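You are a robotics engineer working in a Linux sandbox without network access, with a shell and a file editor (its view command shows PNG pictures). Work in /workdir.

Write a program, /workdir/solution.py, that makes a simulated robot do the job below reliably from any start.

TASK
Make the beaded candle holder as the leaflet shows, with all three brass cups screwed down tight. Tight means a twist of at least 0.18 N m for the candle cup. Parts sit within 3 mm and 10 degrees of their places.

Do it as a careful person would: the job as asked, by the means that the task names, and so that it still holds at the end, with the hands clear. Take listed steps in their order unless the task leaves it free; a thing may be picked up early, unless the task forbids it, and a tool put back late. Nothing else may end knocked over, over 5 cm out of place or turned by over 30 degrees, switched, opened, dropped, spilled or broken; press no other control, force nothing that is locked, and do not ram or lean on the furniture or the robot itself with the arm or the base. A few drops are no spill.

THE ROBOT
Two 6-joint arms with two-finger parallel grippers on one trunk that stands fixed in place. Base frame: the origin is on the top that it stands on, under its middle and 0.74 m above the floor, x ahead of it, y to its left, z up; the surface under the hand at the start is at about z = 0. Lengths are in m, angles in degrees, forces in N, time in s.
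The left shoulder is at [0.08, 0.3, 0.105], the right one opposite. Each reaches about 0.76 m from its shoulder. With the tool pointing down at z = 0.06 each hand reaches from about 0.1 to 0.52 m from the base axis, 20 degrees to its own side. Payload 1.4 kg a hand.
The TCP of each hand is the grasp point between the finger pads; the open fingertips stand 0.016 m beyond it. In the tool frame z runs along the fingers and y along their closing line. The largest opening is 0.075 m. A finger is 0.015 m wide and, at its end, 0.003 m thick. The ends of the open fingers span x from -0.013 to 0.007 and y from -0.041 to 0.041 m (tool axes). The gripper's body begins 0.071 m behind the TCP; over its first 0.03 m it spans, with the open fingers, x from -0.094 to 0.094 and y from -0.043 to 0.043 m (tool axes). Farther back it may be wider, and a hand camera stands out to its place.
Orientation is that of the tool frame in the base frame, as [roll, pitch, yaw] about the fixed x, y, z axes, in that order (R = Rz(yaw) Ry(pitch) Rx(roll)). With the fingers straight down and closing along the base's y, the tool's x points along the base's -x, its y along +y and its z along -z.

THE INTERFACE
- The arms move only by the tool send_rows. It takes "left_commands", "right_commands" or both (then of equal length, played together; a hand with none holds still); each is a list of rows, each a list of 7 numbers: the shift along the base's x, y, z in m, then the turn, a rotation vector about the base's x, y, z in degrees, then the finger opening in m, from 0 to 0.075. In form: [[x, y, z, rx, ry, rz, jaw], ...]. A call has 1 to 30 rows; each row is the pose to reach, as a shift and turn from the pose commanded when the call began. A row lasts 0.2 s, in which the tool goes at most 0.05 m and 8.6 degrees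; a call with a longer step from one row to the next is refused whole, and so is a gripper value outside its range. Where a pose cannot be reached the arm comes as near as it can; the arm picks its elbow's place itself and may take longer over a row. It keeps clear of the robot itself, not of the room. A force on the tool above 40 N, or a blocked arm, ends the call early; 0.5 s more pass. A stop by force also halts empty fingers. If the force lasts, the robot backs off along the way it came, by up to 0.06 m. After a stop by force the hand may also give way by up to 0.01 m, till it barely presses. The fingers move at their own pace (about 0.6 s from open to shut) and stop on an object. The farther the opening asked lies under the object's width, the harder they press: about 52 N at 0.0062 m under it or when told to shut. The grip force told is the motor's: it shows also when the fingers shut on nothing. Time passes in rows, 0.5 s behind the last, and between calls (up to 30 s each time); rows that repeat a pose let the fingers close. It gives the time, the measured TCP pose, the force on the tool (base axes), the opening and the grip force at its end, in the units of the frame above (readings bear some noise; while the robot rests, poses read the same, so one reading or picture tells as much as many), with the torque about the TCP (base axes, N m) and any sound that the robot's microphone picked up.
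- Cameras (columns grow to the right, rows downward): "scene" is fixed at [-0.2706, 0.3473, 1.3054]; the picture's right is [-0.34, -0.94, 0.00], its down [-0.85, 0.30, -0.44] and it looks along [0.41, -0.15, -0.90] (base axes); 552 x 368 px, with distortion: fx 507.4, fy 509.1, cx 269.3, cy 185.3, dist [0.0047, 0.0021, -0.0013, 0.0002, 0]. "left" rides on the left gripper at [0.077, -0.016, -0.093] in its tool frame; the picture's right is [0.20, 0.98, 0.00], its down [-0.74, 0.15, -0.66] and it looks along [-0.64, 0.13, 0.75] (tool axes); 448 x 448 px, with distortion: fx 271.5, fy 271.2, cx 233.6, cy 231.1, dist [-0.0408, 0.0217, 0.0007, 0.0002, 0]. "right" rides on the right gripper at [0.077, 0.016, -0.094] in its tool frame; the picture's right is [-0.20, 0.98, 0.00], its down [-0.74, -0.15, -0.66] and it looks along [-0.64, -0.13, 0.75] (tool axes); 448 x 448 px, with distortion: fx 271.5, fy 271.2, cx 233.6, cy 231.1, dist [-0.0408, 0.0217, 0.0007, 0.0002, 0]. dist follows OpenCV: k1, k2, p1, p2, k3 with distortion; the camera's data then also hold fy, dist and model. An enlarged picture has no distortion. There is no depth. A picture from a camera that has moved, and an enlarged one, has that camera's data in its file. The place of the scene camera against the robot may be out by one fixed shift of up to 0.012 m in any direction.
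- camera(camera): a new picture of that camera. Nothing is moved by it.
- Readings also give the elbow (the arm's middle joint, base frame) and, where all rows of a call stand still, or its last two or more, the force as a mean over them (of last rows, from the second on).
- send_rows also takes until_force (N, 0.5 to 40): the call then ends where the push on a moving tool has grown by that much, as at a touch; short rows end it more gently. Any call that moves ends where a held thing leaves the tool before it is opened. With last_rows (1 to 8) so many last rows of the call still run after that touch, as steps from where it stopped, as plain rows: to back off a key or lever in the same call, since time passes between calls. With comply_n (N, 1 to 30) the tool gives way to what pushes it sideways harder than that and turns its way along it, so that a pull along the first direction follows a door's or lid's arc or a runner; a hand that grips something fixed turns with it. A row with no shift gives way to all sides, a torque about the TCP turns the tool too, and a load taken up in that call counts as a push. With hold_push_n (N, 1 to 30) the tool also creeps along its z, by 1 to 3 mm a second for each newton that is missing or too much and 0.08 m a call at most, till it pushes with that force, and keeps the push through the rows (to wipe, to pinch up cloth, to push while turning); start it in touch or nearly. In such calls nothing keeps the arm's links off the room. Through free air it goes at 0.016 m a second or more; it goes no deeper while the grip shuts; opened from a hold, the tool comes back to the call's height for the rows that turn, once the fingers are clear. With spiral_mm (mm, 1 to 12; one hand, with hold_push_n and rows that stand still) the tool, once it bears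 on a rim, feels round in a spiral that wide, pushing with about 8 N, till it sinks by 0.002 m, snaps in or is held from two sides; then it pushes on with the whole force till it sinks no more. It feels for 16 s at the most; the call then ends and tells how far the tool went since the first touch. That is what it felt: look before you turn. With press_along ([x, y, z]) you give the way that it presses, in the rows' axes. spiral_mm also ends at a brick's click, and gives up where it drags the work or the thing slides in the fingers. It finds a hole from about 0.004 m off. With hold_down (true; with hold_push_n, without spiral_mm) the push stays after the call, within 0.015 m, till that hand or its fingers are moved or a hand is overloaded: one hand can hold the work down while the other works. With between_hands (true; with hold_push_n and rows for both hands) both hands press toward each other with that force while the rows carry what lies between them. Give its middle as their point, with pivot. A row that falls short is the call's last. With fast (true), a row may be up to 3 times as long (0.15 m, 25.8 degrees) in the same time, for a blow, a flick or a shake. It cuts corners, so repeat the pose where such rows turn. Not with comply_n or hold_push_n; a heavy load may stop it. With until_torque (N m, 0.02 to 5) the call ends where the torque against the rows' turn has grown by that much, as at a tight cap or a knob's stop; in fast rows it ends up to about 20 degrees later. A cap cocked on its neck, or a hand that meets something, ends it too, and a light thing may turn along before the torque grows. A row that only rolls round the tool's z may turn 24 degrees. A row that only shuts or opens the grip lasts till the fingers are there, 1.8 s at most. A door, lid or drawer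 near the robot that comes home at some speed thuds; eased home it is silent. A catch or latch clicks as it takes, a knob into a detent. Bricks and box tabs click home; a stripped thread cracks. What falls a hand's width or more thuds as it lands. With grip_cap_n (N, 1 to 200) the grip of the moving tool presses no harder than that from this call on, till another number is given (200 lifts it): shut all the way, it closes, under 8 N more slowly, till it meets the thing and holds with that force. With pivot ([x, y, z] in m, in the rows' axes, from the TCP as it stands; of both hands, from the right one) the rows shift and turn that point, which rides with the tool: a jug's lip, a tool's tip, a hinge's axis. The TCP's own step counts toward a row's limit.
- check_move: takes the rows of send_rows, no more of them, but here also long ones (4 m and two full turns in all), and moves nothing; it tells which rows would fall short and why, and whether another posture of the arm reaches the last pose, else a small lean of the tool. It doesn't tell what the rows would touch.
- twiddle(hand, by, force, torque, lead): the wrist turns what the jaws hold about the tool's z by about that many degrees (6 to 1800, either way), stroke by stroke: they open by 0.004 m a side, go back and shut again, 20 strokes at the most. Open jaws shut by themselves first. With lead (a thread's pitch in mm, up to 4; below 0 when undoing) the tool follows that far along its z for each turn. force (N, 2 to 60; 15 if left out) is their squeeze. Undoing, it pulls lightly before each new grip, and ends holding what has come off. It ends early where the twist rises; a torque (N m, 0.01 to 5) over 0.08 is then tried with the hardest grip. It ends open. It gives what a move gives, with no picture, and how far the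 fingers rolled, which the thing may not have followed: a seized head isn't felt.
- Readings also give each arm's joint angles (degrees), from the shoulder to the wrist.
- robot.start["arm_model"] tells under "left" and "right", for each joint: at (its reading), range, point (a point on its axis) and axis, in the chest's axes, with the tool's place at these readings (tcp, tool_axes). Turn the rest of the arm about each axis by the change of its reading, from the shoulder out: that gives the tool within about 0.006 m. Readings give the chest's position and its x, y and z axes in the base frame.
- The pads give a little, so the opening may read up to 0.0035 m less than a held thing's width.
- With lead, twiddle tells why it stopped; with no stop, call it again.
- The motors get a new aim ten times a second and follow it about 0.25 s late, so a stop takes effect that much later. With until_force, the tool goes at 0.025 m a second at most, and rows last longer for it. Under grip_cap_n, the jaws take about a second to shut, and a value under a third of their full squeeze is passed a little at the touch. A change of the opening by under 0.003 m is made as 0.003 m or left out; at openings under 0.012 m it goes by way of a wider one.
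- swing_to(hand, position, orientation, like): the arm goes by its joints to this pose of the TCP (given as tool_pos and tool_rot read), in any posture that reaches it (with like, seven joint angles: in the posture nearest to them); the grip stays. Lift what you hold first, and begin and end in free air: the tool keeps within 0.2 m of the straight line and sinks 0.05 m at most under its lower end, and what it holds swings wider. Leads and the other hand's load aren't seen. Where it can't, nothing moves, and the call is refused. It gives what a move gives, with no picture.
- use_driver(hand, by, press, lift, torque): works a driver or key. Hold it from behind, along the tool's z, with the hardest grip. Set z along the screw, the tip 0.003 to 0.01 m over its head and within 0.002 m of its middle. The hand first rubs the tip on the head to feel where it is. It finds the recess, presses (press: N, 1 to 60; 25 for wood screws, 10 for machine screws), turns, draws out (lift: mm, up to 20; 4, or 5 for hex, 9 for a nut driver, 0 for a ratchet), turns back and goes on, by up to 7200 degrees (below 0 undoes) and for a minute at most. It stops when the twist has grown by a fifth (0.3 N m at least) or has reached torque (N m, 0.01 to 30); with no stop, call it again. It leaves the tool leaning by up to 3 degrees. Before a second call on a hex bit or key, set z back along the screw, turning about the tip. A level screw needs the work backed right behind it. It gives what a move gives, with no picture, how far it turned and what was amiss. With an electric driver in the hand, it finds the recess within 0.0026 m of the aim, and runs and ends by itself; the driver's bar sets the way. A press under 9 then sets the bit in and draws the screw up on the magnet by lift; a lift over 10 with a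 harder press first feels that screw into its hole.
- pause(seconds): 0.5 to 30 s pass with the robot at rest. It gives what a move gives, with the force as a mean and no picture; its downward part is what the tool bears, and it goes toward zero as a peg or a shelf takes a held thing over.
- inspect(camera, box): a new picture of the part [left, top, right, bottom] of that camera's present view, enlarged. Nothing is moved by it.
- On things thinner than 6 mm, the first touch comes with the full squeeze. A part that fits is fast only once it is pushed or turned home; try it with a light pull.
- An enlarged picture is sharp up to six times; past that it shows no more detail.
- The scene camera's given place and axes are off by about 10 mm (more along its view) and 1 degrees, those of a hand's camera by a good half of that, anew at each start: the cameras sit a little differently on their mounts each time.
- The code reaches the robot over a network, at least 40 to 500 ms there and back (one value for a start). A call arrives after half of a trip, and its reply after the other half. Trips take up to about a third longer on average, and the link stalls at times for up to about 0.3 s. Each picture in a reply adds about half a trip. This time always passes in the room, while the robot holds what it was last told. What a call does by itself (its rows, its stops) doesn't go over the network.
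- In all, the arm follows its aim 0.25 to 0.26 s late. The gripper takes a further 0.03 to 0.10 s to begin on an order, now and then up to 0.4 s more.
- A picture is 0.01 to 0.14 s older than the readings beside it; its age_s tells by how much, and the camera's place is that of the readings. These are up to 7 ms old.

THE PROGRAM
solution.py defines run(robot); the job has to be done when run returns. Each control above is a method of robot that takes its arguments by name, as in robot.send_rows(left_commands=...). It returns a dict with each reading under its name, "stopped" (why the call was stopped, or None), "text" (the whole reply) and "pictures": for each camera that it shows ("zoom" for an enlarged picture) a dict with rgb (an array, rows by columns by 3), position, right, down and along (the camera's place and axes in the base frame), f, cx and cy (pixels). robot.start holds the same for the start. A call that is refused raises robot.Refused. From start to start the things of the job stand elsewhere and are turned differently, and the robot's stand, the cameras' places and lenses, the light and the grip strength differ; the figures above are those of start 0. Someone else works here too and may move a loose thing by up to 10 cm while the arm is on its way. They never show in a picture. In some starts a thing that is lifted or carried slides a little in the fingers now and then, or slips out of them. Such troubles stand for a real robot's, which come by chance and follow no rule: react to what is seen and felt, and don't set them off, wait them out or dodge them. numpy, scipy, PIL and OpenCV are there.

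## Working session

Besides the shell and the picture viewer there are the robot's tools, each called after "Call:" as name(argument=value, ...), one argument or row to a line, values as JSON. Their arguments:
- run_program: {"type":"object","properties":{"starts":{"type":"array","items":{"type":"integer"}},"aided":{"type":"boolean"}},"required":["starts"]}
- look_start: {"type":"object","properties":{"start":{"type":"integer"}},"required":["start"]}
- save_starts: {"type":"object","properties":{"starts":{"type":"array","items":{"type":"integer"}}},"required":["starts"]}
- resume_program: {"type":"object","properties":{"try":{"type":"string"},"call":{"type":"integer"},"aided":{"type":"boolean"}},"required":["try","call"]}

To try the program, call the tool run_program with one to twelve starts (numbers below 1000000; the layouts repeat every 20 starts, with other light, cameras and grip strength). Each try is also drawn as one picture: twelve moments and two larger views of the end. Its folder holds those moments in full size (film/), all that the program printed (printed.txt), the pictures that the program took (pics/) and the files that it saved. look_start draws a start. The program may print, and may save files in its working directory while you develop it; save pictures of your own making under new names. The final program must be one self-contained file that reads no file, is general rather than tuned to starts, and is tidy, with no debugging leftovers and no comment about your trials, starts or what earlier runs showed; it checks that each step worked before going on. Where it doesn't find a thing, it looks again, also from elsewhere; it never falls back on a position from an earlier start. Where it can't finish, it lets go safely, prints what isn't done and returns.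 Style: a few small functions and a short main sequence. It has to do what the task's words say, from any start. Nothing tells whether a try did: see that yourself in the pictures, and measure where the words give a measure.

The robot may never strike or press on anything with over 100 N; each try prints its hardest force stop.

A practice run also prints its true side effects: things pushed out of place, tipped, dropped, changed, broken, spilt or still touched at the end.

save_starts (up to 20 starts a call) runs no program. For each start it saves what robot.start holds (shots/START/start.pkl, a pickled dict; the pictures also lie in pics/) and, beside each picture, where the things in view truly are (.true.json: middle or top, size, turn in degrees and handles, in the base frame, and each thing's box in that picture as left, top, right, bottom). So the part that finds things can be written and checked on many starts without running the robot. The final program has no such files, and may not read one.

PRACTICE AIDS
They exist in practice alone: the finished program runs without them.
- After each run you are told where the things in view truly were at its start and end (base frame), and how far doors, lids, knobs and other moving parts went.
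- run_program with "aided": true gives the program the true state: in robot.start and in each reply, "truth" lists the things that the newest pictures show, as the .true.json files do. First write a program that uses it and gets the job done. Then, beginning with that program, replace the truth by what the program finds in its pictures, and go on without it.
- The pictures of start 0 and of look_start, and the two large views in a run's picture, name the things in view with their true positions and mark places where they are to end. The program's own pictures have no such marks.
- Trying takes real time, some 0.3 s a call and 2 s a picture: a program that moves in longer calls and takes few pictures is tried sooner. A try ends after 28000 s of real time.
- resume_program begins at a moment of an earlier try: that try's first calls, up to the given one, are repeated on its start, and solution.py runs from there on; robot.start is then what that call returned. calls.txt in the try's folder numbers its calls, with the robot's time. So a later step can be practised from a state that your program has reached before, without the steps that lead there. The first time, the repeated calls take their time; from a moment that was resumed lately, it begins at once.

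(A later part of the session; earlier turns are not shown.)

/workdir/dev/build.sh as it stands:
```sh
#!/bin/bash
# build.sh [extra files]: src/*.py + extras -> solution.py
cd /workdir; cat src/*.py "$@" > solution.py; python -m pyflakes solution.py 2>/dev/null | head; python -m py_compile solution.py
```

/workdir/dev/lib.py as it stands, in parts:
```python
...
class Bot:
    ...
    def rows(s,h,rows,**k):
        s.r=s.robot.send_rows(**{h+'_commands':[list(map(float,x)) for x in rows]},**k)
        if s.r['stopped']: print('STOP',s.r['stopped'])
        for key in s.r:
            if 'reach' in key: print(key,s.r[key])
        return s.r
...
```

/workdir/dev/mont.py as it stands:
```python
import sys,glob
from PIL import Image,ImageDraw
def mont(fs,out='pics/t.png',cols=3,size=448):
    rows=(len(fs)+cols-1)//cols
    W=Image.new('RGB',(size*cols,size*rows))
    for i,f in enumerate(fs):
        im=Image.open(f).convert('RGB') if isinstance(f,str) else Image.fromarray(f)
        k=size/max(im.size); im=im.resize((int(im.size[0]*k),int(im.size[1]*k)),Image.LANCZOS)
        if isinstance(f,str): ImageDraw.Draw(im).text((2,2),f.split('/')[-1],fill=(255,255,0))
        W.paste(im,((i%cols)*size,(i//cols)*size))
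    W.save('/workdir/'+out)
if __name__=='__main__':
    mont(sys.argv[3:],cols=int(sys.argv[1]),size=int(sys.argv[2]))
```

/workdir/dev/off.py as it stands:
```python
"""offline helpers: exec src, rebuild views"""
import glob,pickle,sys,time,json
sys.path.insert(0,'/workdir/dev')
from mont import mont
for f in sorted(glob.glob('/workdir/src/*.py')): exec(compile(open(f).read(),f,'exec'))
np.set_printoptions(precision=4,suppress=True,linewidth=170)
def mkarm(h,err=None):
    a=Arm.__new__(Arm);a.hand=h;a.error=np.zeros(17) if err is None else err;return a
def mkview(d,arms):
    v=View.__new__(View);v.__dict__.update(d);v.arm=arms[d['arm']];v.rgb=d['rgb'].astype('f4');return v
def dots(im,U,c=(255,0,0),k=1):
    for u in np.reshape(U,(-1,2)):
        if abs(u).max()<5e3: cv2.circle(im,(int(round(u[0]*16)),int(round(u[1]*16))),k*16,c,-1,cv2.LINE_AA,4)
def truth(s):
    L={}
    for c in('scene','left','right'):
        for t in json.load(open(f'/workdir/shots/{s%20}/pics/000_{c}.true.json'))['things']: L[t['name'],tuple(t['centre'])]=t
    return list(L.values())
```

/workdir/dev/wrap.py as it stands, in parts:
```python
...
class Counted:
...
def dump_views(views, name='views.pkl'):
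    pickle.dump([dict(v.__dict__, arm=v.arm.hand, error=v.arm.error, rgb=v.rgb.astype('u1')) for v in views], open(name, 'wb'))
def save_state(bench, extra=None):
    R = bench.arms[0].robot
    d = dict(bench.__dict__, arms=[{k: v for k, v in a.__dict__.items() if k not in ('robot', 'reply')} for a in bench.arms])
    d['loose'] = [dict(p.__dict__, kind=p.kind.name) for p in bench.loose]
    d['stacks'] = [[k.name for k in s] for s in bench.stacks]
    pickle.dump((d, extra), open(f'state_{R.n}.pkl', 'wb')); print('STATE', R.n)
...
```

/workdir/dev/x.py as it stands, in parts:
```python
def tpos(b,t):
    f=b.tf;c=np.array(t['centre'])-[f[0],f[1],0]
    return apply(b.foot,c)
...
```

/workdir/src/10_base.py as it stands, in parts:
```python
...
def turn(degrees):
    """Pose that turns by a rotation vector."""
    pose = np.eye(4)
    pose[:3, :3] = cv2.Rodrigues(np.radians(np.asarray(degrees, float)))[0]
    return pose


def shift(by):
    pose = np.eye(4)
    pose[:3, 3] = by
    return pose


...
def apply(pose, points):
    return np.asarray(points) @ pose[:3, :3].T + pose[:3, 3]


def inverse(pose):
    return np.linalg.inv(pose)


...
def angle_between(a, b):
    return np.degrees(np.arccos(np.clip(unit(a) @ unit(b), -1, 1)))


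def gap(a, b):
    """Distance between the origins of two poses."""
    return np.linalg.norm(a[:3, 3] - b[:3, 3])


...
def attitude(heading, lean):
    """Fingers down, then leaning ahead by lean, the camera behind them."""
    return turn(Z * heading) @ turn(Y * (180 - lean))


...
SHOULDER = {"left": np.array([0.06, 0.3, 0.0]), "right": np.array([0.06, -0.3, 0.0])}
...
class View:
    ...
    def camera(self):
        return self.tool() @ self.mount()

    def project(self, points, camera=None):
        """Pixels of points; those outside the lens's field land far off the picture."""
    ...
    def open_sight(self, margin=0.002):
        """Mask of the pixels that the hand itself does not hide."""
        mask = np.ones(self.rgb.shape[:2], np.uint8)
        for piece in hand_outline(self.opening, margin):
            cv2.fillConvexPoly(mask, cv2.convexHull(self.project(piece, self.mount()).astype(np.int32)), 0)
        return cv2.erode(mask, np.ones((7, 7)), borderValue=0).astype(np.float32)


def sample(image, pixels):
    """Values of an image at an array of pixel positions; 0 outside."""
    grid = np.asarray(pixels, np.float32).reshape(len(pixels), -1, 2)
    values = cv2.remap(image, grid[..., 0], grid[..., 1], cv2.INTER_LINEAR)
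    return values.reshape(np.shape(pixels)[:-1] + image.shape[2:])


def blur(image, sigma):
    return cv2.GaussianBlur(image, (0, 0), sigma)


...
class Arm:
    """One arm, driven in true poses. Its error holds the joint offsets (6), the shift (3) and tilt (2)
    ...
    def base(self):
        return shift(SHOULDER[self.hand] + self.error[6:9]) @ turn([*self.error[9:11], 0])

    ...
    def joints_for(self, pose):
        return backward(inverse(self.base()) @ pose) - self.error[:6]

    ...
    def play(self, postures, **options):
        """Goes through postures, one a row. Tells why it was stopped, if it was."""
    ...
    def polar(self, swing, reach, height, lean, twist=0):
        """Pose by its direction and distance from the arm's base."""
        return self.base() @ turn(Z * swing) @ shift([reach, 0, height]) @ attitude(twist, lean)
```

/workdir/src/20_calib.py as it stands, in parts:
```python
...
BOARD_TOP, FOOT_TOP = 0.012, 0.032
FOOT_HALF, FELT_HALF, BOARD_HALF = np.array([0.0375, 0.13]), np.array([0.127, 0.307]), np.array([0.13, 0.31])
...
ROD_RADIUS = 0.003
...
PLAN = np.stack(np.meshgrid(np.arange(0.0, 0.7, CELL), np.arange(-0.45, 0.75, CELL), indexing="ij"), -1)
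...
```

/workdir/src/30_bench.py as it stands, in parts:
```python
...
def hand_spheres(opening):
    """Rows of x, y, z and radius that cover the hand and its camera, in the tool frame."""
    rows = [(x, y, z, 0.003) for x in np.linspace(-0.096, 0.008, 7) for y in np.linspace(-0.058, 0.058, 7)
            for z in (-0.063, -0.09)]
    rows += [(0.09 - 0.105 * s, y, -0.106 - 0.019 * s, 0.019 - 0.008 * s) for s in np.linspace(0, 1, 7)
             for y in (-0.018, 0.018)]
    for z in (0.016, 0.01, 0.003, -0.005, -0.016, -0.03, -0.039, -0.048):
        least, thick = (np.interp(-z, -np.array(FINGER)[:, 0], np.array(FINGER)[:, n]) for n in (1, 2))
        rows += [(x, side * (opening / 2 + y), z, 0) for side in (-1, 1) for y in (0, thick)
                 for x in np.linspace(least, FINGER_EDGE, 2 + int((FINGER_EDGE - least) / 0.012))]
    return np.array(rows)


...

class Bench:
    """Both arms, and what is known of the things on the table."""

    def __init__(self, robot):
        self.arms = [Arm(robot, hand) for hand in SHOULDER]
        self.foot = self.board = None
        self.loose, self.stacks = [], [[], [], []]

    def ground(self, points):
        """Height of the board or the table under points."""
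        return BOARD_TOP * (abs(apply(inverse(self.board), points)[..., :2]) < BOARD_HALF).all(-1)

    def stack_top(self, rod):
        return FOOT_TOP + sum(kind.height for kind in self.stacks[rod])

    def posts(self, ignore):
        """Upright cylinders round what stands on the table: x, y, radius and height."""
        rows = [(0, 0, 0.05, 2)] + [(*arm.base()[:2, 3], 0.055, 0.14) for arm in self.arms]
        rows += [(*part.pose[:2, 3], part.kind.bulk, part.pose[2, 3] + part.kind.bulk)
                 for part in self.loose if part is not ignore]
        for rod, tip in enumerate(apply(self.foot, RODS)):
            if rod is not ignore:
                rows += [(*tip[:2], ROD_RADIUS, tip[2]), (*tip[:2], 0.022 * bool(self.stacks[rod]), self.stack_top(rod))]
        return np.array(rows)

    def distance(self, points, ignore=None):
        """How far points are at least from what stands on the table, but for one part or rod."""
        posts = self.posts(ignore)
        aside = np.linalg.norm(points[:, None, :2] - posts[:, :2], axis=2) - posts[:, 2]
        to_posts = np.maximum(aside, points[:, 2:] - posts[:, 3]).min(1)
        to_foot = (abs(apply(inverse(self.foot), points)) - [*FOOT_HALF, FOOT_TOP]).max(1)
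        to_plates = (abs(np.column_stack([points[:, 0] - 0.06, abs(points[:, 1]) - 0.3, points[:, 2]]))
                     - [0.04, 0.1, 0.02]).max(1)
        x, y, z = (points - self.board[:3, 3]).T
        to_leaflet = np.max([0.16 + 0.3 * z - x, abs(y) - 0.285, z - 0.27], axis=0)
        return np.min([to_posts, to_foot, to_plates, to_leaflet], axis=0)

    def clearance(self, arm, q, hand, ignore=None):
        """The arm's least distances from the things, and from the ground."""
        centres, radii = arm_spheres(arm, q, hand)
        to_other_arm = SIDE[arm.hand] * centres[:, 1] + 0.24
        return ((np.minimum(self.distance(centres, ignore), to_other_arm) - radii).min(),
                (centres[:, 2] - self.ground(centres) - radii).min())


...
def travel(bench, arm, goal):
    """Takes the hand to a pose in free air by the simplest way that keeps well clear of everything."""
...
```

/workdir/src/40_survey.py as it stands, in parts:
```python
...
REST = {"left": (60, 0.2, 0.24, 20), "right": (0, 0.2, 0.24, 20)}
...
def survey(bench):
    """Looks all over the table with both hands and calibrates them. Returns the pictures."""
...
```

```bash
cd /workdir
cat > src/25_parts.py <<'E'


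# ---------------------------------------------------------------- the parts

class Kind:
    """A sort of part, turned about its z axis, with its origin half way up."""

    def __init__(self, name, radius, height, grip_width, grip_height, pad):
        self.name, self.radius, self.height = name, radius, height
        self.bulk = radius
        self.grip_width, self.grip_height, self.pad = grip_width, grip_height, np.array(pad)

    def grip(self, lean):
        """The tool's pose on the part."""
        return shift(Z * self.grip_height) @ attitude(0, lean) @ shift(-self.pad)


def bead(name, radius, height):
    return Kind(name, radius, height, 2 * radius, 0, (0, 0, max(0.007, 0.019 - 0.4 * height)))


KINDS = LARGE, SMALL, DISC, ROUND, FACETED, CUP = (
    bead("large bead", 0.019, 0.033), bead("small bead", 0.013, 0.021), bead("disc bead", 0.018, 0.016),
    bead("round bead", 0.015, 0.026), bead("faceted bead", 0.015, 0.024),
    Kind("candle cup", 0.0215, 0.036, 0.026, 0.012, (-0.002, 0, 0.007)))


class Part:
    def __init__(self, kind, pose):
        self.kind, self.pose = kind, pose
E
python - <<'E'
p='src/30_bench.py';s=open(p).read()
s=s.replace('''    rows = [(x, y, z, 0.003) for x in np.linspace(-0.096, 0.008, 7) for y in np.linspace(-0.058, 0.058, 7)
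            for z in (-0.063, -0.09)]
''','''    rows = [(x, y, -0.075, 0.014) for x in np.linspace(-0.086, -0.002, 6) for y in np.linspace(-0.05, 0.05, 7)]
''')
s=s.replace('''            if rod is not ignore:
                rows += [(*tip[:2], ROD_RADIUS, tip[2]), (*tip[:2], 0.022 * bool(self.stacks[rod]), self.stack_top(rod))]
''','''            rows.append((*tip[:2], ROD_RADIUS, tip[2]))
            if rod is not ignore and self.stacks[rod]:
                rows.append((*tip[:2], CUP.radius, self.stack_top(rod)))
''')
s=s.replace('''        to_foot = (abs(apply(inverse(self.foot), points)) - [*FOOT_HALF, FOOT_TOP]).max(1)
''','''        to_foot = beyond(apply(inverse(self.foot), points), [*FOOT_HALF, FOOT_TOP])
''')
s=s.replace('''        to_plates = (abs(np.column_stack([points[:, 0] - 0.06, abs(points[:, 1]) - 0.3, points[:, 2]]))
                     - [0.04, 0.1, 0.02]).max(1)
        x, y, z = (points - self.board[:3, 3]).T
        to_leaflet = np.max([0.16 + 0.3 * z - x, abs(y) - 0.285, z - 0.27], axis=0)
        return np.min([to_posts, to_foot, to_plates, to_leaflet], axis=0)
''','''        to_plates = beyond(abs(points) - SHOULDER["left"], [0.04, 0.1, 0.02])
        x, y, z = (points - self.board[:3, 3]).T
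        to_leaflet = np.max([0.155 + 0.45 * z - x, abs(y) - 0.285, z - 0.27], axis=0)
        to_care_kit = np.max([0.31 + 0.45 * z - points[:, 0], y + 0.48, z - 0.27], axis=0)
        return np.min([to_posts, to_foot, to_plates, to_leaflet, to_care_kit], axis=0)
''')
s=s.replace('''        return ((np.minimum(self.distance(centres, ignore), to_other_arm) - radii).min(),
                (centres[:, 2] - self.ground(centres) - radii).min())
''','''        to_things = np.minimum(self.distance(centres, ignore), to_other_arm)
        to_ground = np.minimum(centres[:, 2], beyond(apply(inverse(self.board), centres), [*BOARD_HALF, BOARD_TOP]))
        return (to_things - radii).min(), (to_ground - radii).min()
''')
s=s.replace('''class Bench:''','''def beyond(points, half):
    """How far points lie outside a box about the origin."""
    return (abs(points) - half).max(-1)


class Bench:''')
s=s.replace('''(abs(apply(inverse(self.board), points)[..., :2]) < BOARD_HALF).all(-1)''','''(beyond(apply(inverse(self.board), points)[..., :2], BOARD_HALF) < 0)''')
open(p,'w').write(s)
E
cat > src/50_plan.py <<'E'


# ---------------------------------------------------------------- choosing grasps

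HOVER = 0.05
JAW_ROOM = 0.014


def merit(bench, arm, poses, hand, ignore):
    """1 where the arm has ample room at all these poses, 0 or less where it has too little."""
    postures = [arm.joints_for(pose) for pose in poses]
    worst = min(1, (min(map(joint_room, postures)) - 1) / 8)
    for q in postures:
        if worst > 0:
            to_things, to_ground = bench.clearance(arm, q, hand, ignore)
            worst = min(worst, (to_things - 0.002) / 0.012, to_ground / 0.0015)
    return worst


def twist_of(arm, pose):
    """How far the hand is turned from pointing away from the arm's base."""
    return angle_between(np.cross(pose[:3, 1], Z), (pose - arm.base())[:3, 3] * [1, 1, 0])


def grasps(bench, part, arm, lean):
    """The best grasp of a part with the fingers at a given lean to its axis: its merit and the tool's pose."""
    hand, best = hand_spheres(part.kind.grip_width + JAW_ROOM), (0, None)
    poses = [part.pose @ turn(Z * heading) @ part.kind.grip(lean) for heading in range(0, 360, 10)]
    for pose in sorted(poses, key=lambda pose: twist_of(arm, pose)):
        handicap = twist_of(arm, pose) / 400 + abs(pose[2, 1])
        if abs(pose[2, 1]) < 0.26 and 1 - handicap > best[0]:
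            room = merit(bench, arm, [pose, shift(Z * 0.02) @ pose, shift(Z * HOVER) @ pose], hand, part)
            best = max(best, (room * (1 - handicap), pose), key=lambda entry: entry[0])
    return best
E
cat > dev/e7.py <<'E'
def zoom_at(a,point,half):
    v=a.look();u=v.project(point);d=np.linalg.norm(point-v.camera()[:3,3]);h=max(40,half/d*v.focal[0])
    u=np.clip(u,h,448-h)
    return [v,a.look([int(u[0]-h),int(u[1]-h),int(u[0]-h)+int(2*h),int(u[1]-h)+int(2*h)])]
def run(robot):
    R=Counted(robot);b=Bench(R);T={}
    look=Arm.look
    def keep():
        for t in R.truth or []: T[t['name'],tuple(t['centre'][:2])]=t
    def look2(s,box=None):
        v=look(s,box);v.truth=R.truth;keep();return v
    Arm.look=look2
    V=survey(b);dump_views(V)
    K={k.name:k for k in KINDS};b.tf=[t for t in T.values() if t['name']=='slate foot'][0]['centre']
    L=[t for t in T.values() if t['name'] in K]
    b.loose=[Part(K[t['name']],shift(tpos(b,t))) for t in L]
    save_state(b,list(T.values()));print(len(L))
    seen=set();C=[]
    for i in sorted(range(len(L)),key=lambda i:-(3<L[i]['tilt']<177)):
        t,p=L[i],b.loose[i];tilted=3<t['tilt']<177
        if not tilted and t['name'] in seen: continue
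        if not tilted: seen.add(t['name'])
        for lean in (25,0)+(-15,)*tilted:
            (m,g),a=max(((grasps(b,p,a,lean),a) for a in b.arms),key=lambda e:e[0][0])
            if g is None: print('none',t['name'],lean,t['centre']);continue
            if lean<=0:
                g2=p.pose@turn(Z*(50 if lean==0 else -50))@inverse(p.pose)@g
                if merit(b,a,[shift(Z*HOVER)@g2],hand_spheres(.06),p)>.3: g=g2
            for o in b.arms:
                if o is not a and gap(o.pose(),o.polar(*REST[o.hand]))>.03: travel(b,o,o.polar(*REST[o.hand]))
            try: travel(b,a,shift(Z*HOVER)@g)
            except Trouble as e: print(e,t['name'],lean,t['centre'],a.reply['text'][-200:]);continue
            if 'reach' in a.reply['text']: print(t['name'],lean,t['centre'],[l[:170] for l in a.reply['text'].split('\n') if 'reach' in l])
            for v in zoom_at(a,p.pose[:3,3],.04): v.index=i;C.append(v)
    dump_views(C,'close.pkl')
    R.inspect(camera='scene',box=[200,200,400,368])
E
dev/build.sh dev/wrap.py dev/x.py dev/e7.py
```

```text
(no output)
```

Call:
run_program(
  starts=[0,2,4,7,11,17],
  aided=true,
)

```text
start 0: the program ran to its end; ended at 228 s after 129 calls; force stops 0; side effects: none; picture: runs/018_start0/film.png
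truly, at the start (base frame, m): large bead middle [0.399, -0.076, 0.029], turned 160.0 degrees; small bead middle [0.143, 0.377, 0.011], turned 54.0 degrees; large bead middle [0.237, 0.54, 0.017], turned -95.0 degrees; disc bead middle [0.381, 0.068, 0.02], turned -86.0 degrees; round bead middle [0.232, 0.053, 0.025], turned -120.0 degrees; large bead middle [0.114, -0.025, 0.017], turned 179.0 degrees; round bead middle [0.153, 0.03, 0.013], turned -104.0 degrees; disc bead middle [0.267, 0.385, 0.02], turned 167.0 degrees; faceted bead middle [0.197, 0.408, 0.024], turned 139.0 degrees; small bead middle [0.199, -0.166, 0.011], turned -147.0 degrees; candle cup middle [0.157, 0.198, 0.019], turned 54.0 degrees; candle cup middle [0.395, 0.36, 0.03], turned -18.0 degrees; candle cup middle [0.139, -0.104, 0.018], turned -100.0 degrees; slate foot middle [0.305, 0.185, 0.086], turned -90.0 degrees; candle holder leaflet middle [0.565, 0.222, 0.133], turned -93.0 degrees; candle board middle [0.305, 0.185, 0.006], turned -90.0 degrees
truly, at the end (base frame, m): large bead middle [0.399, -0.076, 0.029], turned 160.0 degrees; small bead middle [0.143, 0.377, 0.011], turned 54.0 degrees; large bead middle [0.237, 0.54, 0.017], turned -95.0 degrees; disc bead middle [0.381, 0.068, 0.02], turned -86.0 degrees; round bead middle [0.232, 0.053, 0.025], turned -120.0 degrees; large bead middle [0.114, -0.025, 0.017], turned 179.0 degrees; round bead middle [0.153, 0.03, 0.013], turned -104.0 degrees; disc bead middle [0.267, 0.385, 0.02], turned 167.0 degrees; faceted bead middle [0.197, 0.408, 0.024], turned 139.0 degrees; small bead middle [0.199, -0.166, 0.011], turned -147.0 degrees; candle cup middle [0.157, 0.198, 0.019], turned 54.0 degrees; candle cup middle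 [0.395, 0.36, 0.03], turned -18.0 degrees; candle cup middle [0.139, -0.104, 0.018], turned -100.0 degrees; slate foot middle [0.305, 0.185, 0.086], turned -90.0 degrees; candle holder leaflet middle [0.565, 0.222, 0.133], turned -93.0 degrees; candle board middle [0.305, 0.185, 0.006], turned -90.0 degrees
calibrated 25 6 3842 0.32536040350499595
STATE 69
13
none small bead 25 [0.143, 0.377, 0.011]
small bead 0 [0.143, 0.377, 0.011] ["left hand out of reach, approached as far as the arm can: row 8 (row 8: the arm would meet the robot's body; short by 0.007 m and 1.0 degrees)"]

start 2: the program ran to its end; ended at 205 s after 130 calls; force stops 0; side effects: none; picture: runs/018_start2/film.png
truly, at the start (base frame, m): large bead middle [0.479, -0.146, 0.029], turned 124.0 degrees; small bead middle [0.193, 0.332, 0.011], turned -54.0 degrees; large bead middle [0.435, 0.379, 0.029], turned 66.0 degrees; round bead middle [0.23, 0.258, 0.025], turned 125.0 degrees; round bead middle [0.208, 0.007, 0.013], turned 17.0 degrees; disc bead middle [0.169, 0.232, 0.008], turned -23.0 degrees; faceted bead middle [0.32, 0.492, 0.014], turned -117.0 degrees; small bead middle [0.301, -0.207, 0.011], turned 39.0 degrees; candle cup middle [0.242, -0.067, 0.03], turned -53.0 degrees; candle cup middle [0.208, 0.157, 0.018], turned 151.0 degrees; candle cup middle [0.403, -0.138, 0.03], turned -99.0 degrees; slate foot middle [0.355, 0.135, 0.086], turned -90.0 degrees; candle board middle [0.355, 0.135, 0.006], turned -90.0 degrees; candle holder leaflet middle [0.617, 0.137, 0.133], turned -93.0 degrees; polish bottle middle [0.245, -0.51, 0.041], turned -90.0 degrees; care kit leaflet middle [0.464, -0.565, 0.133], turned -90.0 degrees
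truly, at the end (base frame, m): large bead middle [0.479, -0.146, 0.029], turned 124.0 degrees; small bead middle [0.193, 0.332, 0.011], turned -54.0 degrees; large bead middle [0.435, 0.379, 0.029], turned 66.0 degrees; disc bead middle [0.215, -0.158, 0.014], turned -22.0 degrees; round bead middle [0.23, 0.258, 0.025], turned 125.0 degrees; large bead middle [0.429, 0.015, 0.029], turned -99.0 degrees; round bead middle [0.208, 0.007, 0.013], turned 17.0 degrees; disc bead middle [0.169, 0.232, 0.008], turned -23.0 degrees; faceted bead middle [0.32, 0.492, 0.014], turned -117.0 degrees; small bead middle [0.301, -0.207, 0.011], turned 39.0 degrees; candle cup middle [0.292, -0.099, 0.03], turned -54.0 degrees; candle cup middle [0.208, 0.157, 0.018], turned 151.0 degrees; candle cup middle [0.403, -0.138, 0.03], turned -99.0 degrees; slate foot middle [0.355, 0.135, 0.086], turned -90.0 degrees; candle board middle [0.355, 0.135, 0.006], turned -90.0 degrees; candle holder leaflet middle [0.617, 0.137, 0.133], turned -93.0 degrees
calibrated 25 6 3569 0.29457082607659574
STATE 70
13

start 4: the program crashed; ended at 153 s after 90 calls; force stops 0; side effects: none; picture: runs/018_start4/film.png
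truly, at the start (base frame, m): large bead middle [0.194, -0.063, 0.017], turned -128.0 degrees; small bead middle [0.449, 0.27, 0.023], turned -137.0 degrees; large bead middle [0.332, 0.53, 0.018], turned 24.0 degrees; disc bead middle [0.261, 0.222, 0.02], turned 133.0 degrees; round bead middle [0.171, 0.275, 0.013], turned 72.0 degrees; large bead middle [0.357, -0.226, 0.017], turned -143.0 degrees; round bead middle [0.2, -0.196, 0.013], turned -85.0 degrees; disc bead middle [0.238, 0.476, 0.008], turned -31.0 degrees; faceted bead middle [0.341, 0.393, 0.024], turned 162.0 degrees; small bead middle [0.374, -0.025, 0.023], turned 78.0 degrees; candle cup middle [0.412, 0.414, 0.03], turned 77.0 degrees; candle cup middle [0.249, 0.307, 0.03], turned 15.0 degrees; candle cup middle [0.207, 0.051, 0.02], turned 158.0 degrees; slate foot middle [0.355, 0.135, 0.086], turned -90.0 degrees; candle board middle [0.355, 0.135, 0.006], turned -90.0 degrees; candle holder leaflet middle [0.613, 0.093, 0.133], turned -86.0 degrees
truly, at the end (base frame, m): large bead middle [0.194, -0.063, 0.017], turned -128.0 degrees; small bead middle [0.449, 0.27, 0.023], turned -137.0 degrees; large bead middle [0.332, 0.53, 0.018], turned 24.0 degrees; disc bead middle [0.261, 0.222, 0.02], turned 133.0 degrees; round bead middle [0.171, 0.275, 0.013], turned 72.0 degrees; large bead middle [0.357, -0.226, 0.017], turned -143.0 degrees; round bead middle [0.2, -0.196, 0.013], turned -85.0 degrees; disc bead middle [0.238, 0.476, 0.008], turned -31.0 degrees; faceted bead middle [0.341, 0.393, 0.024], turned 162.0 degrees; small bead middle [0.374, -0.025, 0.023], turned 78.0 degrees; candle cup middle [0.412, 0.414, 0.03], turned 77.0 degrees; candle cup middle [0.249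, 0.307, 0.03], turned 15.0 degrees; candle cup middle [0.207, 0.051, 0.02], turned 158.0 degrees; slate foot middle [0.355, 0.135, 0.086], turned -90.0 degrees; candle board middle [0.355, 0.135, 0.006], turned -90.0 degrees; polish bottle middle [0.245, -0.51, 0.041], turned -90.0 degrees
calibrated 25 5 3298 0.2996706064708605
STATE 69
13
Traceback (most recent call last):
  File "solution.py", line 856, in run
    if o is not a and gap(o.pose(),o.polar(*REST[o.hand]))>.03: travel(b,o,o.polar(*REST[o.hand]))
                                                                ~~~~~~^^^^^^^^^^^^^^^^^^^^^^^^^^^^
  File "solution.py", line 650, in travel
    if arm.play(postures + postures[-1:] * 2):
       ~~~~~~~~^^^^^^^^^^^^^^^^^^^^^^^^^^^^^^
  File "solution.py", line 257, in play
    stopped = self.send(rows, **options)
  File "solution.py", line 248, in send
    self.reply = self.robot.send_rows(**{self.hand + "_commands": np.asarray(rows).tolist()}, **options)
                 ~~~~~~~~~~~~~~~~~~~~^^^^^^^^^^^^^^^^^^^^^^^^^^^^^^^^^^^^^^^^^^^^^^^^^^^^^^^^^^^^^^^^^^^
  File "solution.py", line 757, in call
    r = getattr(s.r, name)(**k)
Refused: row 1 steps farther than a row can; nothing moved

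start 7: the program crashed; ended at 129 s after 71 calls; force stops 0; side effects: none; picture: runs/018_start7/film.png
truly, at the start (base frame, m): large bead middle [0.312, -0.078, 0.029], turned 108.0 degrees; small bead middle [0.147, 0.387, 0.011], turned -116.0 degrees; large bead middle [0.207, 0.496, 0.017], turned 168.0 degrees; disc bead middle [0.166, -0.032, 0.015], turned -90.0 degrees; round bead middle [0.194, 0.049, 0.025], turned -39.0 degrees; large bead middle [0.16, -0.196, 0.017], turned 103.0 degrees; round bead middle [0.377, -0.19, 0.013], turned 135.0 degrees; disc bead middle [0.185, 0.122, 0.02], turned 51.0 degrees; faceted bead middle [0.156, 0.233, 0.012], turned 13.0 degrees; small bead middle [0.394, -0.033, 0.023], turned -11.0 degrees; candle cup middle [0.24, 0.314, 0.03], turned 70.0 degrees; candle cup middle [0.126, 0.029, 0.018], turned -127.0 degrees; candle cup middle [0.226, -0.065, 0.03], turned 9.0 degrees; slate foot middle [0.305, 0.135, 0.086], turned -90.0 degrees; candle board middle [0.305, 0.135, 0.006], turned -90.0 degrees; candle holder leaflet middle [0.572, 0.076, 0.133], turned -93.0 degrees
truly, at the end (base frame, m): large bead middle [0.312, -0.078, 0.029], turned 108.0 degrees; small bead middle [0.147, 0.387, 0.011], turned -116.0 degrees; large bead middle [0.207, 0.496, 0.017], turned 168.0 degrees; disc bead middle [0.166, -0.032, 0.015], turned -90.0 degrees; round bead middle [0.194, 0.049, 0.025], turned -39.0 degrees; large bead middle [0.16, -0.196, 0.017], turned 103.0 degrees; round bead middle [0.377, -0.19, 0.013], turned 135.0 degrees; disc bead middle [0.185, 0.122, 0.02], turned 51.0 degrees; faceted bead middle [0.156, 0.233, 0.012], turned 13.0 degrees; small bead middle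 [0.394, -0.033, 0.023], turned -11.0 degrees; candle cup middle [0.24, 0.314, 0.03], turned 70.0 degrees; candle cup middle [0.126, 0.029, 0.018], turned -127.0 degrees; candle cup middle [0.226, -0.065, 0.03], turned 9.0 degrees; polish bottle middle [0.195, -0.51, 0.041], turned -90.0 degrees; care kit leaflet middle [0.414, -0.565, 0.133], turned -90.0 degrees; oil vial middle [0.095, -0.545, 0.034], turned -90.0 degrees
calibrated 25 6 3813 0.30284670957989696
STATE 70
13
Traceback (most recent call last):
  File "solution.py", line 857, in run
    try: travel(b,a,shift(Z*HOVER)@g)
         ~~~~~~^^^^^^^^^^^^^^^^^^^^^^
  File "solution.py", line 650, in travel
    if arm.play(postures + postures[-1:] * 2):
       ~~~~~~~~^^^^^^^^^^^^^^^^^^^^^^^^^^^^^^
  File "solution.py", line 257, in play
    stopped = self.send(rows, **options)
  File "solution.py", line 248, in send
    self.reply = self.robot.send_rows(**{self.hand + "_commands": np.asarray(rows).tolist()}, **options)
                 ~~~~~~~~~~~~~~~~~~~~^^^^^^^^^^^^^^^^^^^^^^^^^^^^^^^^^^^^^^^^^^^^^^^^^^^^^^^^^^^^^^^^^^^
  File "solution.py", line 757, in call
    r = getattr(s.r, name)(**k)
Refused: row 1 steps farther than a row can; nothing moved

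start 11: the program ran to its end; ended at 208 s after 123 calls; force stops 0; side effects: none; picture: runs/018_start11/film.png
truly, at the start (base frame, m): large bead middle [0.543, -0.196, 0.018], turned -32.0 degrees; small bead middle [0.185, 0.344, 0.012], turned -42.0 degrees; large bead middle [0.274, 0.288, 0.029], turned 122.0 degrees; disc bead middle [0.381, -0.196, 0.008], turned 46.0 degrees; round bead middle [0.438, 0.417, 0.025], turned -67.0 degrees; large bead middle [0.399, -0.049, 0.029], turned -89.0 degrees; disc bead middle [0.457, 0.242, 0.02], turned -45.0 degrees; faceted bead middle [0.183, 0.227, 0.012], turned -17.0 degrees; small bead middle [0.467, -0.031, 0.023], turned 140.0 degrees; candle cup middle [0.335, 0.437, 0.03], turned -5.0 degrees; candle cup middle [0.326, -0.112, 0.03], turned -107.0 degrees; candle cup middle [0.253, -0.168, 0.03], turned -29.0 degrees; slate foot middle [0.355, 0.135, 0.086], turned -90.0 degrees; candle board middle [0.355, 0.135, 0.006], turned -90.0 degrees; candle holder leaflet middle [0.614, 0.149, 0.133], turned -91.0 degrees; polish bottle middle [0.245, -0.51, 0.041], turned -90.0 degrees
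truly, at the end (base frame, m): large bead middle [0.543, -0.196, 0.018], turned -32.0 degrees; small bead middle [0.185, 0.344, 0.012], turned -42.0 degrees; large bead middle [0.274, 0.288, 0.029], turned 122.0 degrees; disc bead middle [0.381, -0.196, 0.008], turned 46.0 degrees; round bead middle [0.438, 0.417, 0.025], turned -67.0 degrees; large bead middle [0.399, -0.049, 0.029], turned -89.0 degrees; disc bead middle [0.457, 0.242, 0.02], turned -45.0 degrees; faceted bead middle [0.183, 0.227, 0.012], turned -17.0 degrees; small bead middle [0.467, -0.031, 0.023], turned 140.0 degrees; candle cup middle [0.335, 0.437, 0.03], turned -5.0 degrees; candle cup middle [0.326, -0.112, 0.03], turned -107.0 degrees; candle cup middle [0.253, -0.168, 0.03], turned -29.0 degrees; polish bottle middle [0.245, -0.51, 0.041], turned -90.0 degrees; slate foot middle [0.355, 0.135, 0.086], turned -90.0 degrees; candle board middle [0.355, 0.135, 0.006], turned -90.0 degrees; oil vial middle [0.145, -0.545, 0.034], turned -90.0 degrees
calibrated 25 6 3292 0.3125176130642711
STATE 70
13
none large bead 25 [0.543, -0.196, 0.018]
none large bead 0 [0.543, -0.196, 0.018]
none large bead -15 [0.543, -0.196, 0.018]
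none small bead 25 [0.185, 0.344, 0.012]
small bead 0 [0.185, 0.344, 0.012] ["left hand out of reach, approached as far as the arm can: row 9 (row 9: the arm would meet the robot's body; short by 0.014 m and 3.0 degrees)"]
faceted bead 0 [0.183, 0.227, 0.012] ["left hand out of reach, approached as far as the arm can: row 6 (row 6: the arm would meet the robot's body; short by 0.01 m and 4.0 degrees)"]

start 17: the program ran to its end; ended at 194 s after 119 calls; force stops 0; side effects: none; picture: runs/018_start17/film.png
truly, at the start (base frame, m): large bead middle [0.238, -0.203, 0.017], turned 63.0 degrees; small bead middle [0.393, 0.42, 0.023], turned 42.0 degrees; large bead middle [0.363, 0.324, 0.029], turned -144.0 degrees; disc bead middle [0.436, -0.222, 0.008], turned 129.0 degrees; round bead middle [0.185, 0.214, 0.014], turned 90.0 degrees; large bead middle [0.168, -0.088, 0.017], turned -14.0 degrees; round bead middle [0.463, -0.009, 0.025], turned -133.0 degrees; disc bead middle [0.361, 0.49, 0.008], turned 48.0 degrees; small bead middle [0.259, 0.242, 0.023], turned 134.0 degrees; candle cup middle [0.187, 0.381, 0.018], turned -8.0 degrees; candle cup middle [0.192, -0.003, 0.018], turned -51.0 degrees; candle cup middle [0.236, 0.094, 0.03], turned -143.0 degrees; slate foot middle [0.355, 0.135, 0.086], turned -90.0 degrees; candle board middle [0.355, 0.135, 0.006], turned -90.0 degrees; candle holder leaflet middle [0.626, 0.148, 0.133], turned -90.0 degrees; care kit leaflet middle [0.464, -0.565, 0.133], turned -90.0 degrees
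truly, at the end (base frame, m): large bead middle [0.238, -0.203, 0.017], turned 63.0 degrees; small bead middle [0.393, 0.42, 0.023], turned 42.0 degrees; large bead middle [0.363, 0.324, 0.029], turned -144.0 degrees; disc bead middle [0.436, -0.222, 0.008], turned 129.0 degrees; round bead middle [0.185, 0.214, 0.014], turned 90.0 degrees; large bead middle [0.168, -0.088, 0.017], turned -14.0 degrees; round bead middle [0.463, -0.009, 0.025], turned -133.0 degrees; disc bead middle [0.361, 0.49, 0.008], turned 48.0 degrees; faceted bead middle [0.26, 0.474, 0.012], turned -47.0 degrees; small bead middle [0.259, 0.242, 0.023], turned 134.0 degrees; candle cup middle [0.187, 0.381, 0.018], turned -8.0 degrees; candle cup middle [0.192, -0.003, 0.018], turned -51.0 degrees; candle cup middle [0.236, 0.094, 0.03], turned -143.0 degrees; polish bottle middle [0.245, -0.51, 0.041], turned -90.0 degrees; slate foot middle [0.355, 0.135, 0.086], turned -90.0 degrees; candle board middle [0.355, 0.135, 0.006], turned -90.0 degrees
calibrated 25 6 3742 0.2528469254559935
STATE 69
13
none round bead 0 [0.463, -0.009, 0.025]
```

```bash
cd /workdir
cat >> dev/off.py <<'E'
def load(run):
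    """bench, survey views, close views, truth list (centre in calibrated frame)"""
    f=sorted(glob.glob(f'/workdir/runs/{run}/state_*.pkl'),key=lambda f:int(f.split('_')[-1][:-4]))[0]
    d,T=pickle.load(open(f,'rb'));b=Bench.__new__(Bench);b.__dict__.update(d)
    arms={e['hand']:mkarm(e['hand'],e['error']) for e in d['arms']};b.arms=list(arms.values());b.loose=[]
    V=[mkview(x,arms) for x in pickle.load(open(f'/workdir/runs/{run}/views.pkl','rb'))]
    try: C=[mkview(x,arms) for x in pickle.load(open(f'/workdir/runs/{run}/close.pkl','rb'))]
    except FileNotFoundError: C=[]
    tf=[t for t in T if t['name']=='slate foot'][0]['centre']
    for t in T: t['p']=apply(b.foot,np.array(t['centre'])-[tf[0],tf[1],0])
    return b,V,C,T
def u8(v): return np.ascontiguousarray(v.rgb.astype('u1'))
E
cat > dev/t12.py <<'E'
from off import *
b,V,C,T=load(sys.argv[1]);ims=[]
for v in V:
    im=u8(v);dots(im,v.project(np.array([t['p'] for t in T])),k=2);ims.append(im)
mont(ims[:24],cols=6,size=300)
E
python dev/t12.py 018_start11
```

```text
(no output)
```

View /workdir/pics/t.png

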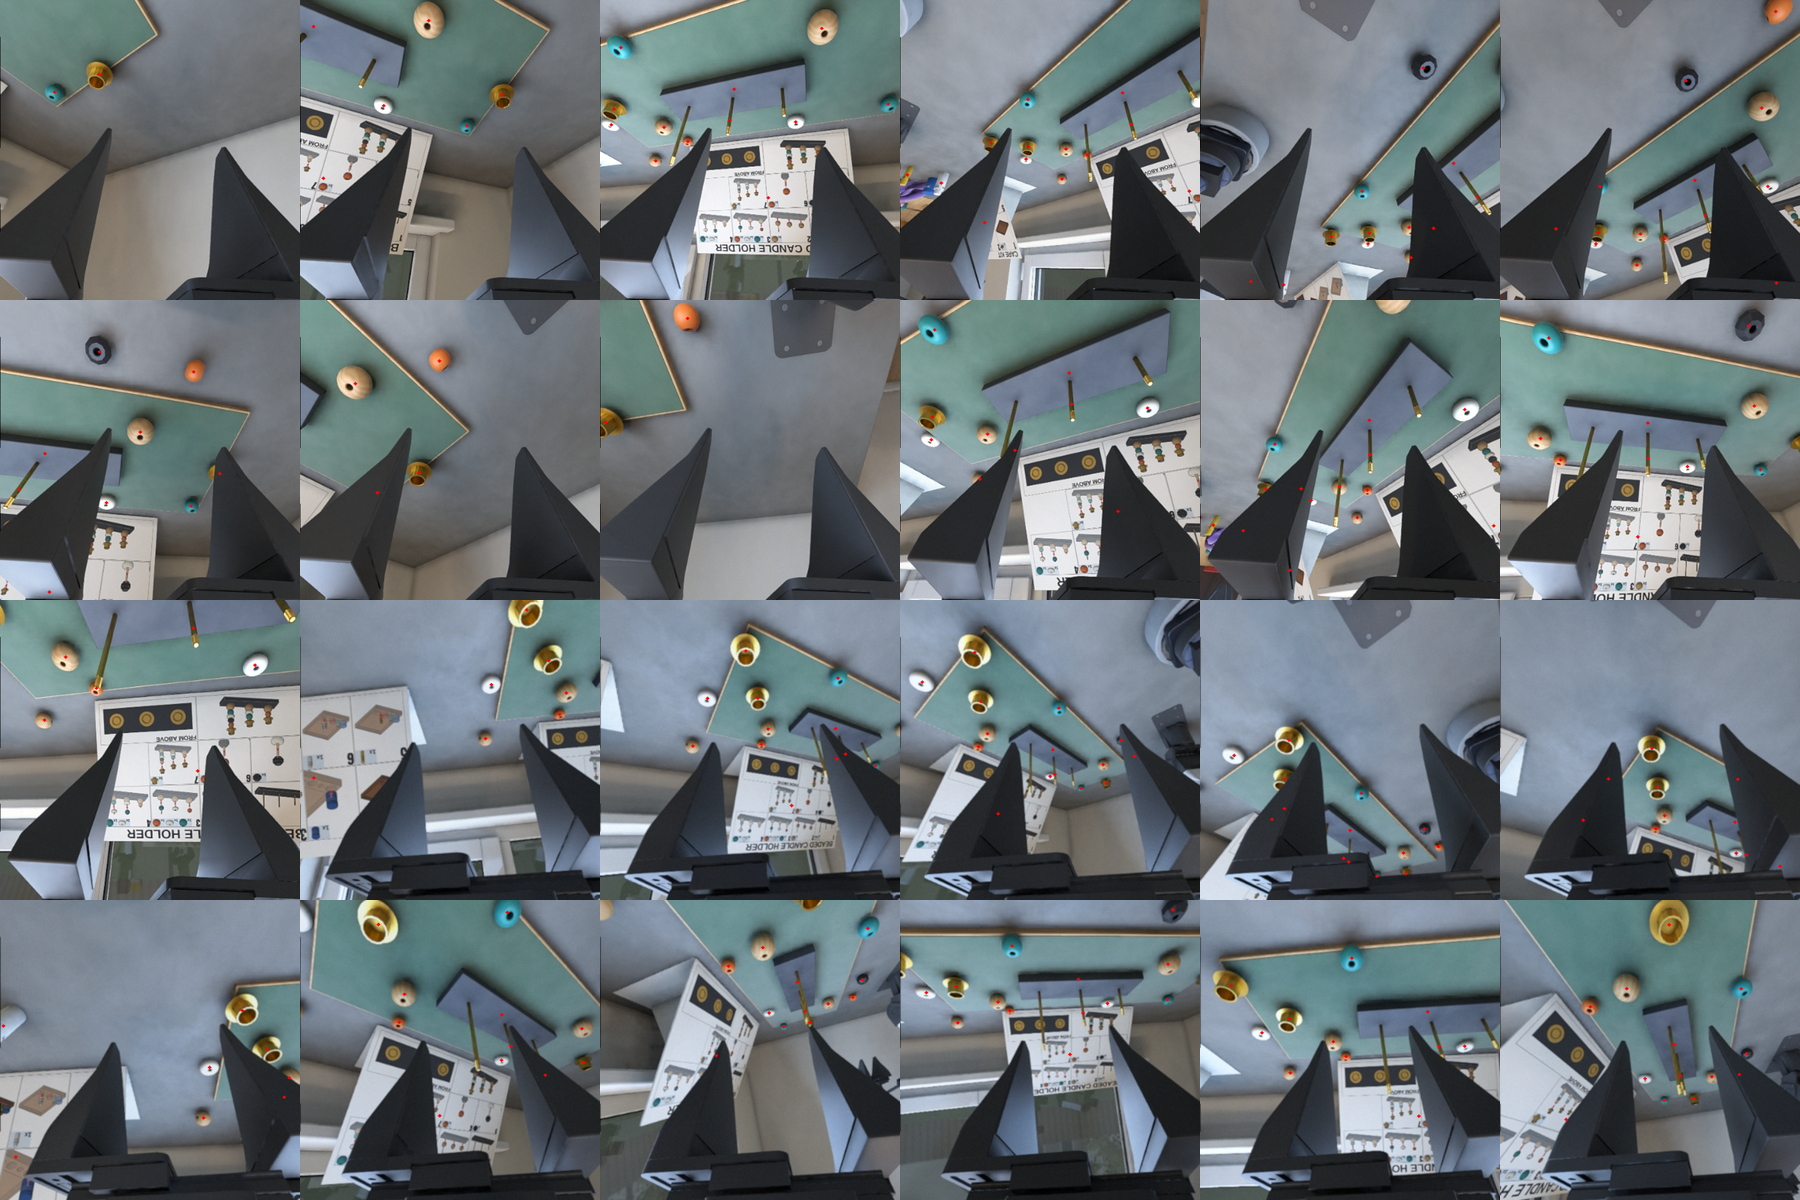

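```bash
cd /workdir && cat > dev/t13.py <<'E'
from off import *
ims=[]
for run in sys.argv[1:]:
    b,V,C,T=load(run)
    ims+=[u8(v) for v in C[1::2]]
print(len(ims));mont(ims[:60],cols=10,size=180)
E
python dev/t13.py 018_start0 018_start2 018_start11 018_start17
```

```text
58
```

View /workdir/pics/t.png

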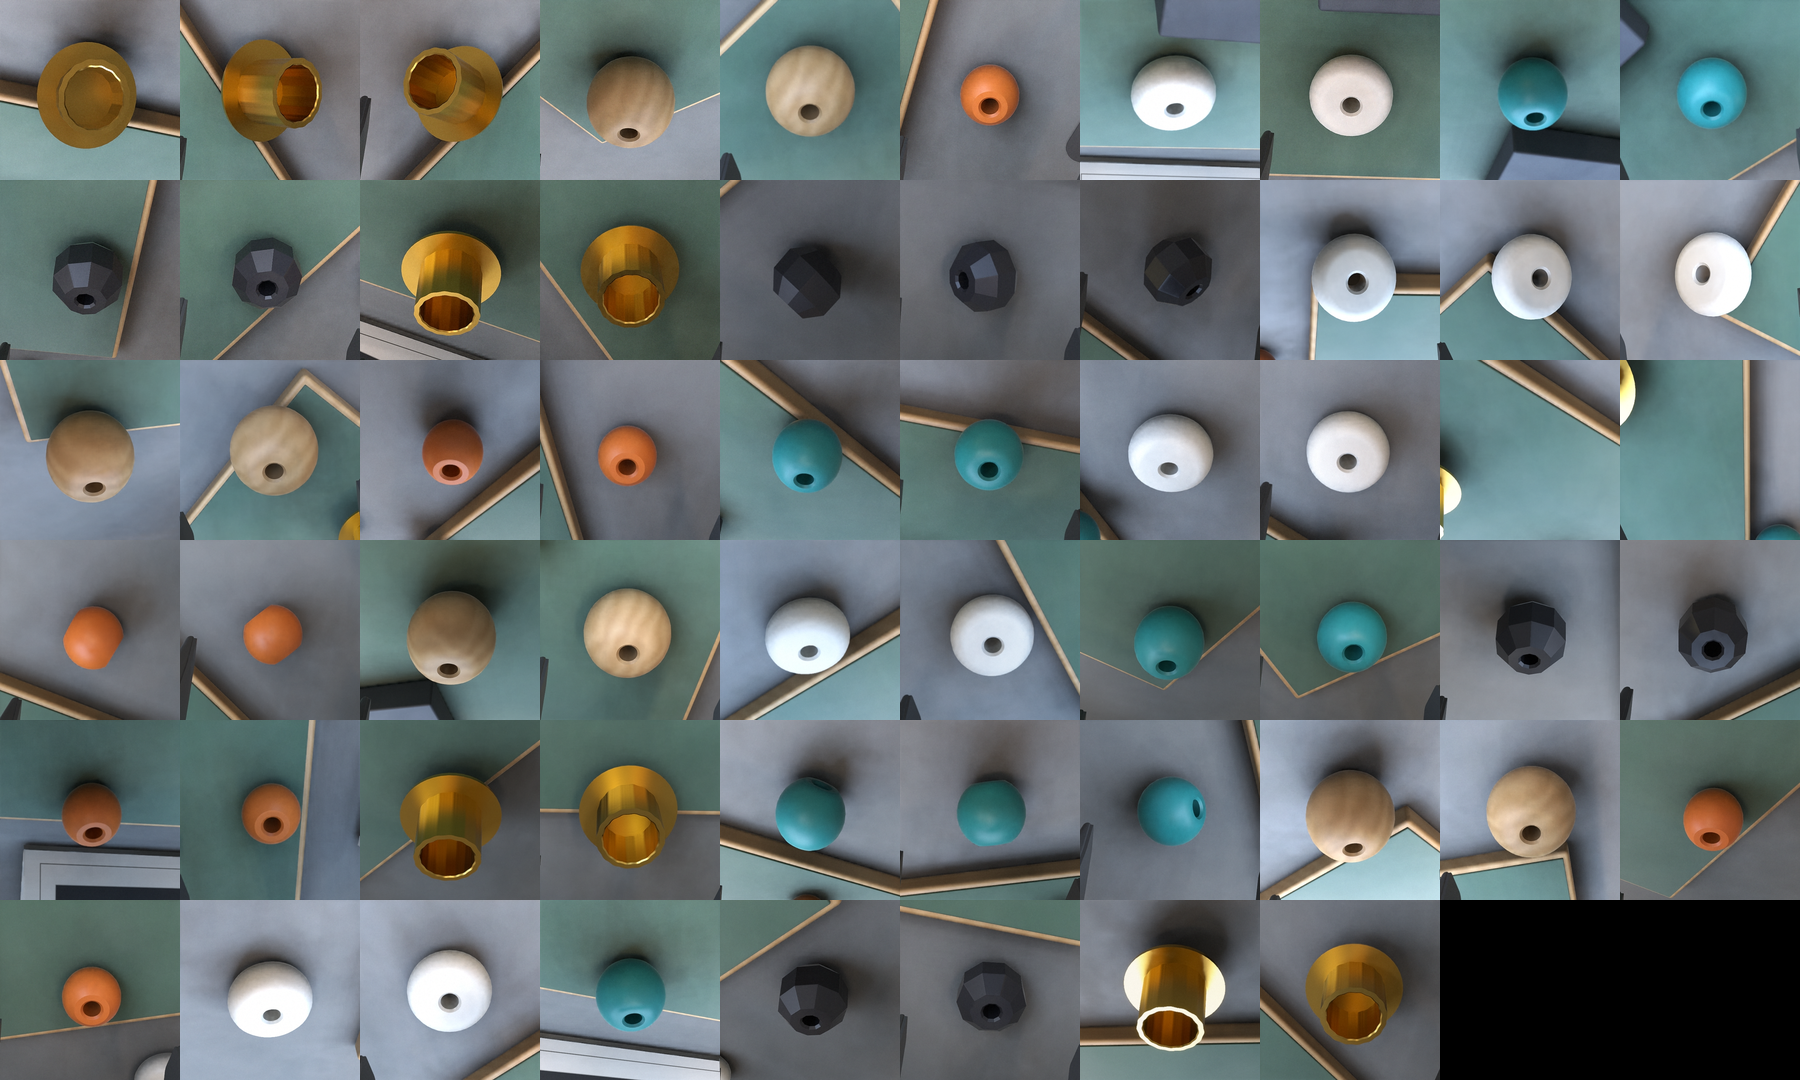

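```bash
cd /workdir && cat > dev/t14.py <<'E'
from off import *
import matplotlib;matplotlib.use('Agg');import matplotlib.pyplot as plt
S={};bg={'felt':[],'table':[]}
def feats(c): c=np.log(c+8);return np.stack([c[...,0]-c[...,1],c[...,1]-c[...,2],c.mean(-1)],-1)
for run in sorted(glob.glob('runs/018_*')):
    b,V,C,T=load(run[5:])
    G=PLAN[50:250:3,75:525:3].reshape(-1,2);G=np.column_stack([G,np.zeros(len(G))]);G[:,2]=b.ground(G)
    G=G[beyond(apply(inverse(b.foot),G)[:,:2],FOOT_HALF)>.02]
    for v in V+C[::2]:
        m=v.open_sight(.004);F=feats(blur(v.rgb,.8)).astype('f4');u=v.project(G);ok=sample(m,u)>.99
        f=sample(F,u);fe=ok&(G[:,2]>0);ta=ok&(G[:,2]==0)
        if fe.sum()>100 and ta.sum()>100: bg['felt'].append(np.median(f[fe],0)-np.median(f[ta],0));bg['table'].append(np.median(f[ta],0))
        ref=np.median(f[ok]-(G[ok,2:]>0)*np.array([-.32,.17,0]),0)
        for t in T:
            if 'bead' in t['name'] or 'cup' in t['name']:
                P=t['p']+np.random.randn(12,3)*t['size'][0]*.16;u=v.project(P)
                if (sample(m,u)>.99).all() and np.linalg.norm(t['p']-v.camera()[:3,3])<.42: S.setdefault(t['name'],[]).append(sample(F,u)-ref)
        S.setdefault('bg',[]).append((f[ok]-ref)[::150])
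for k in bg: print(k,np.median(bg[k],0),np.std(bg[k],0))
fig,ax=plt.subplots(1,2,figsize=(15,7))
for k in sorted(S):
    x=np.vstack(S[k]);print(k,len(x),np.percentile(x,[10,50,90],axis=0).T.round(2).tolist())
    ax[0].plot(x[:,0],x[:,1],'.',ms=2,label=k);ax[1].plot(x[:,0],x[:,2],'.',ms=2)
ax[0].legend(markerscale=6);plt.tight_layout();plt.savefig('pics/t.png',dpi=80)
E
python dev/t14.py
```

```text
Traceback (most recent call last):
  File "/workdir/dev/t14.py", line 2, in <module>
    import matplotlib;matplotlib.use('Agg');import matplotlib.pyplot as plt
    ^^^^^^^^^^^^^^^^^
ModuleNotFoundError: No module named 'matplotlib'
```

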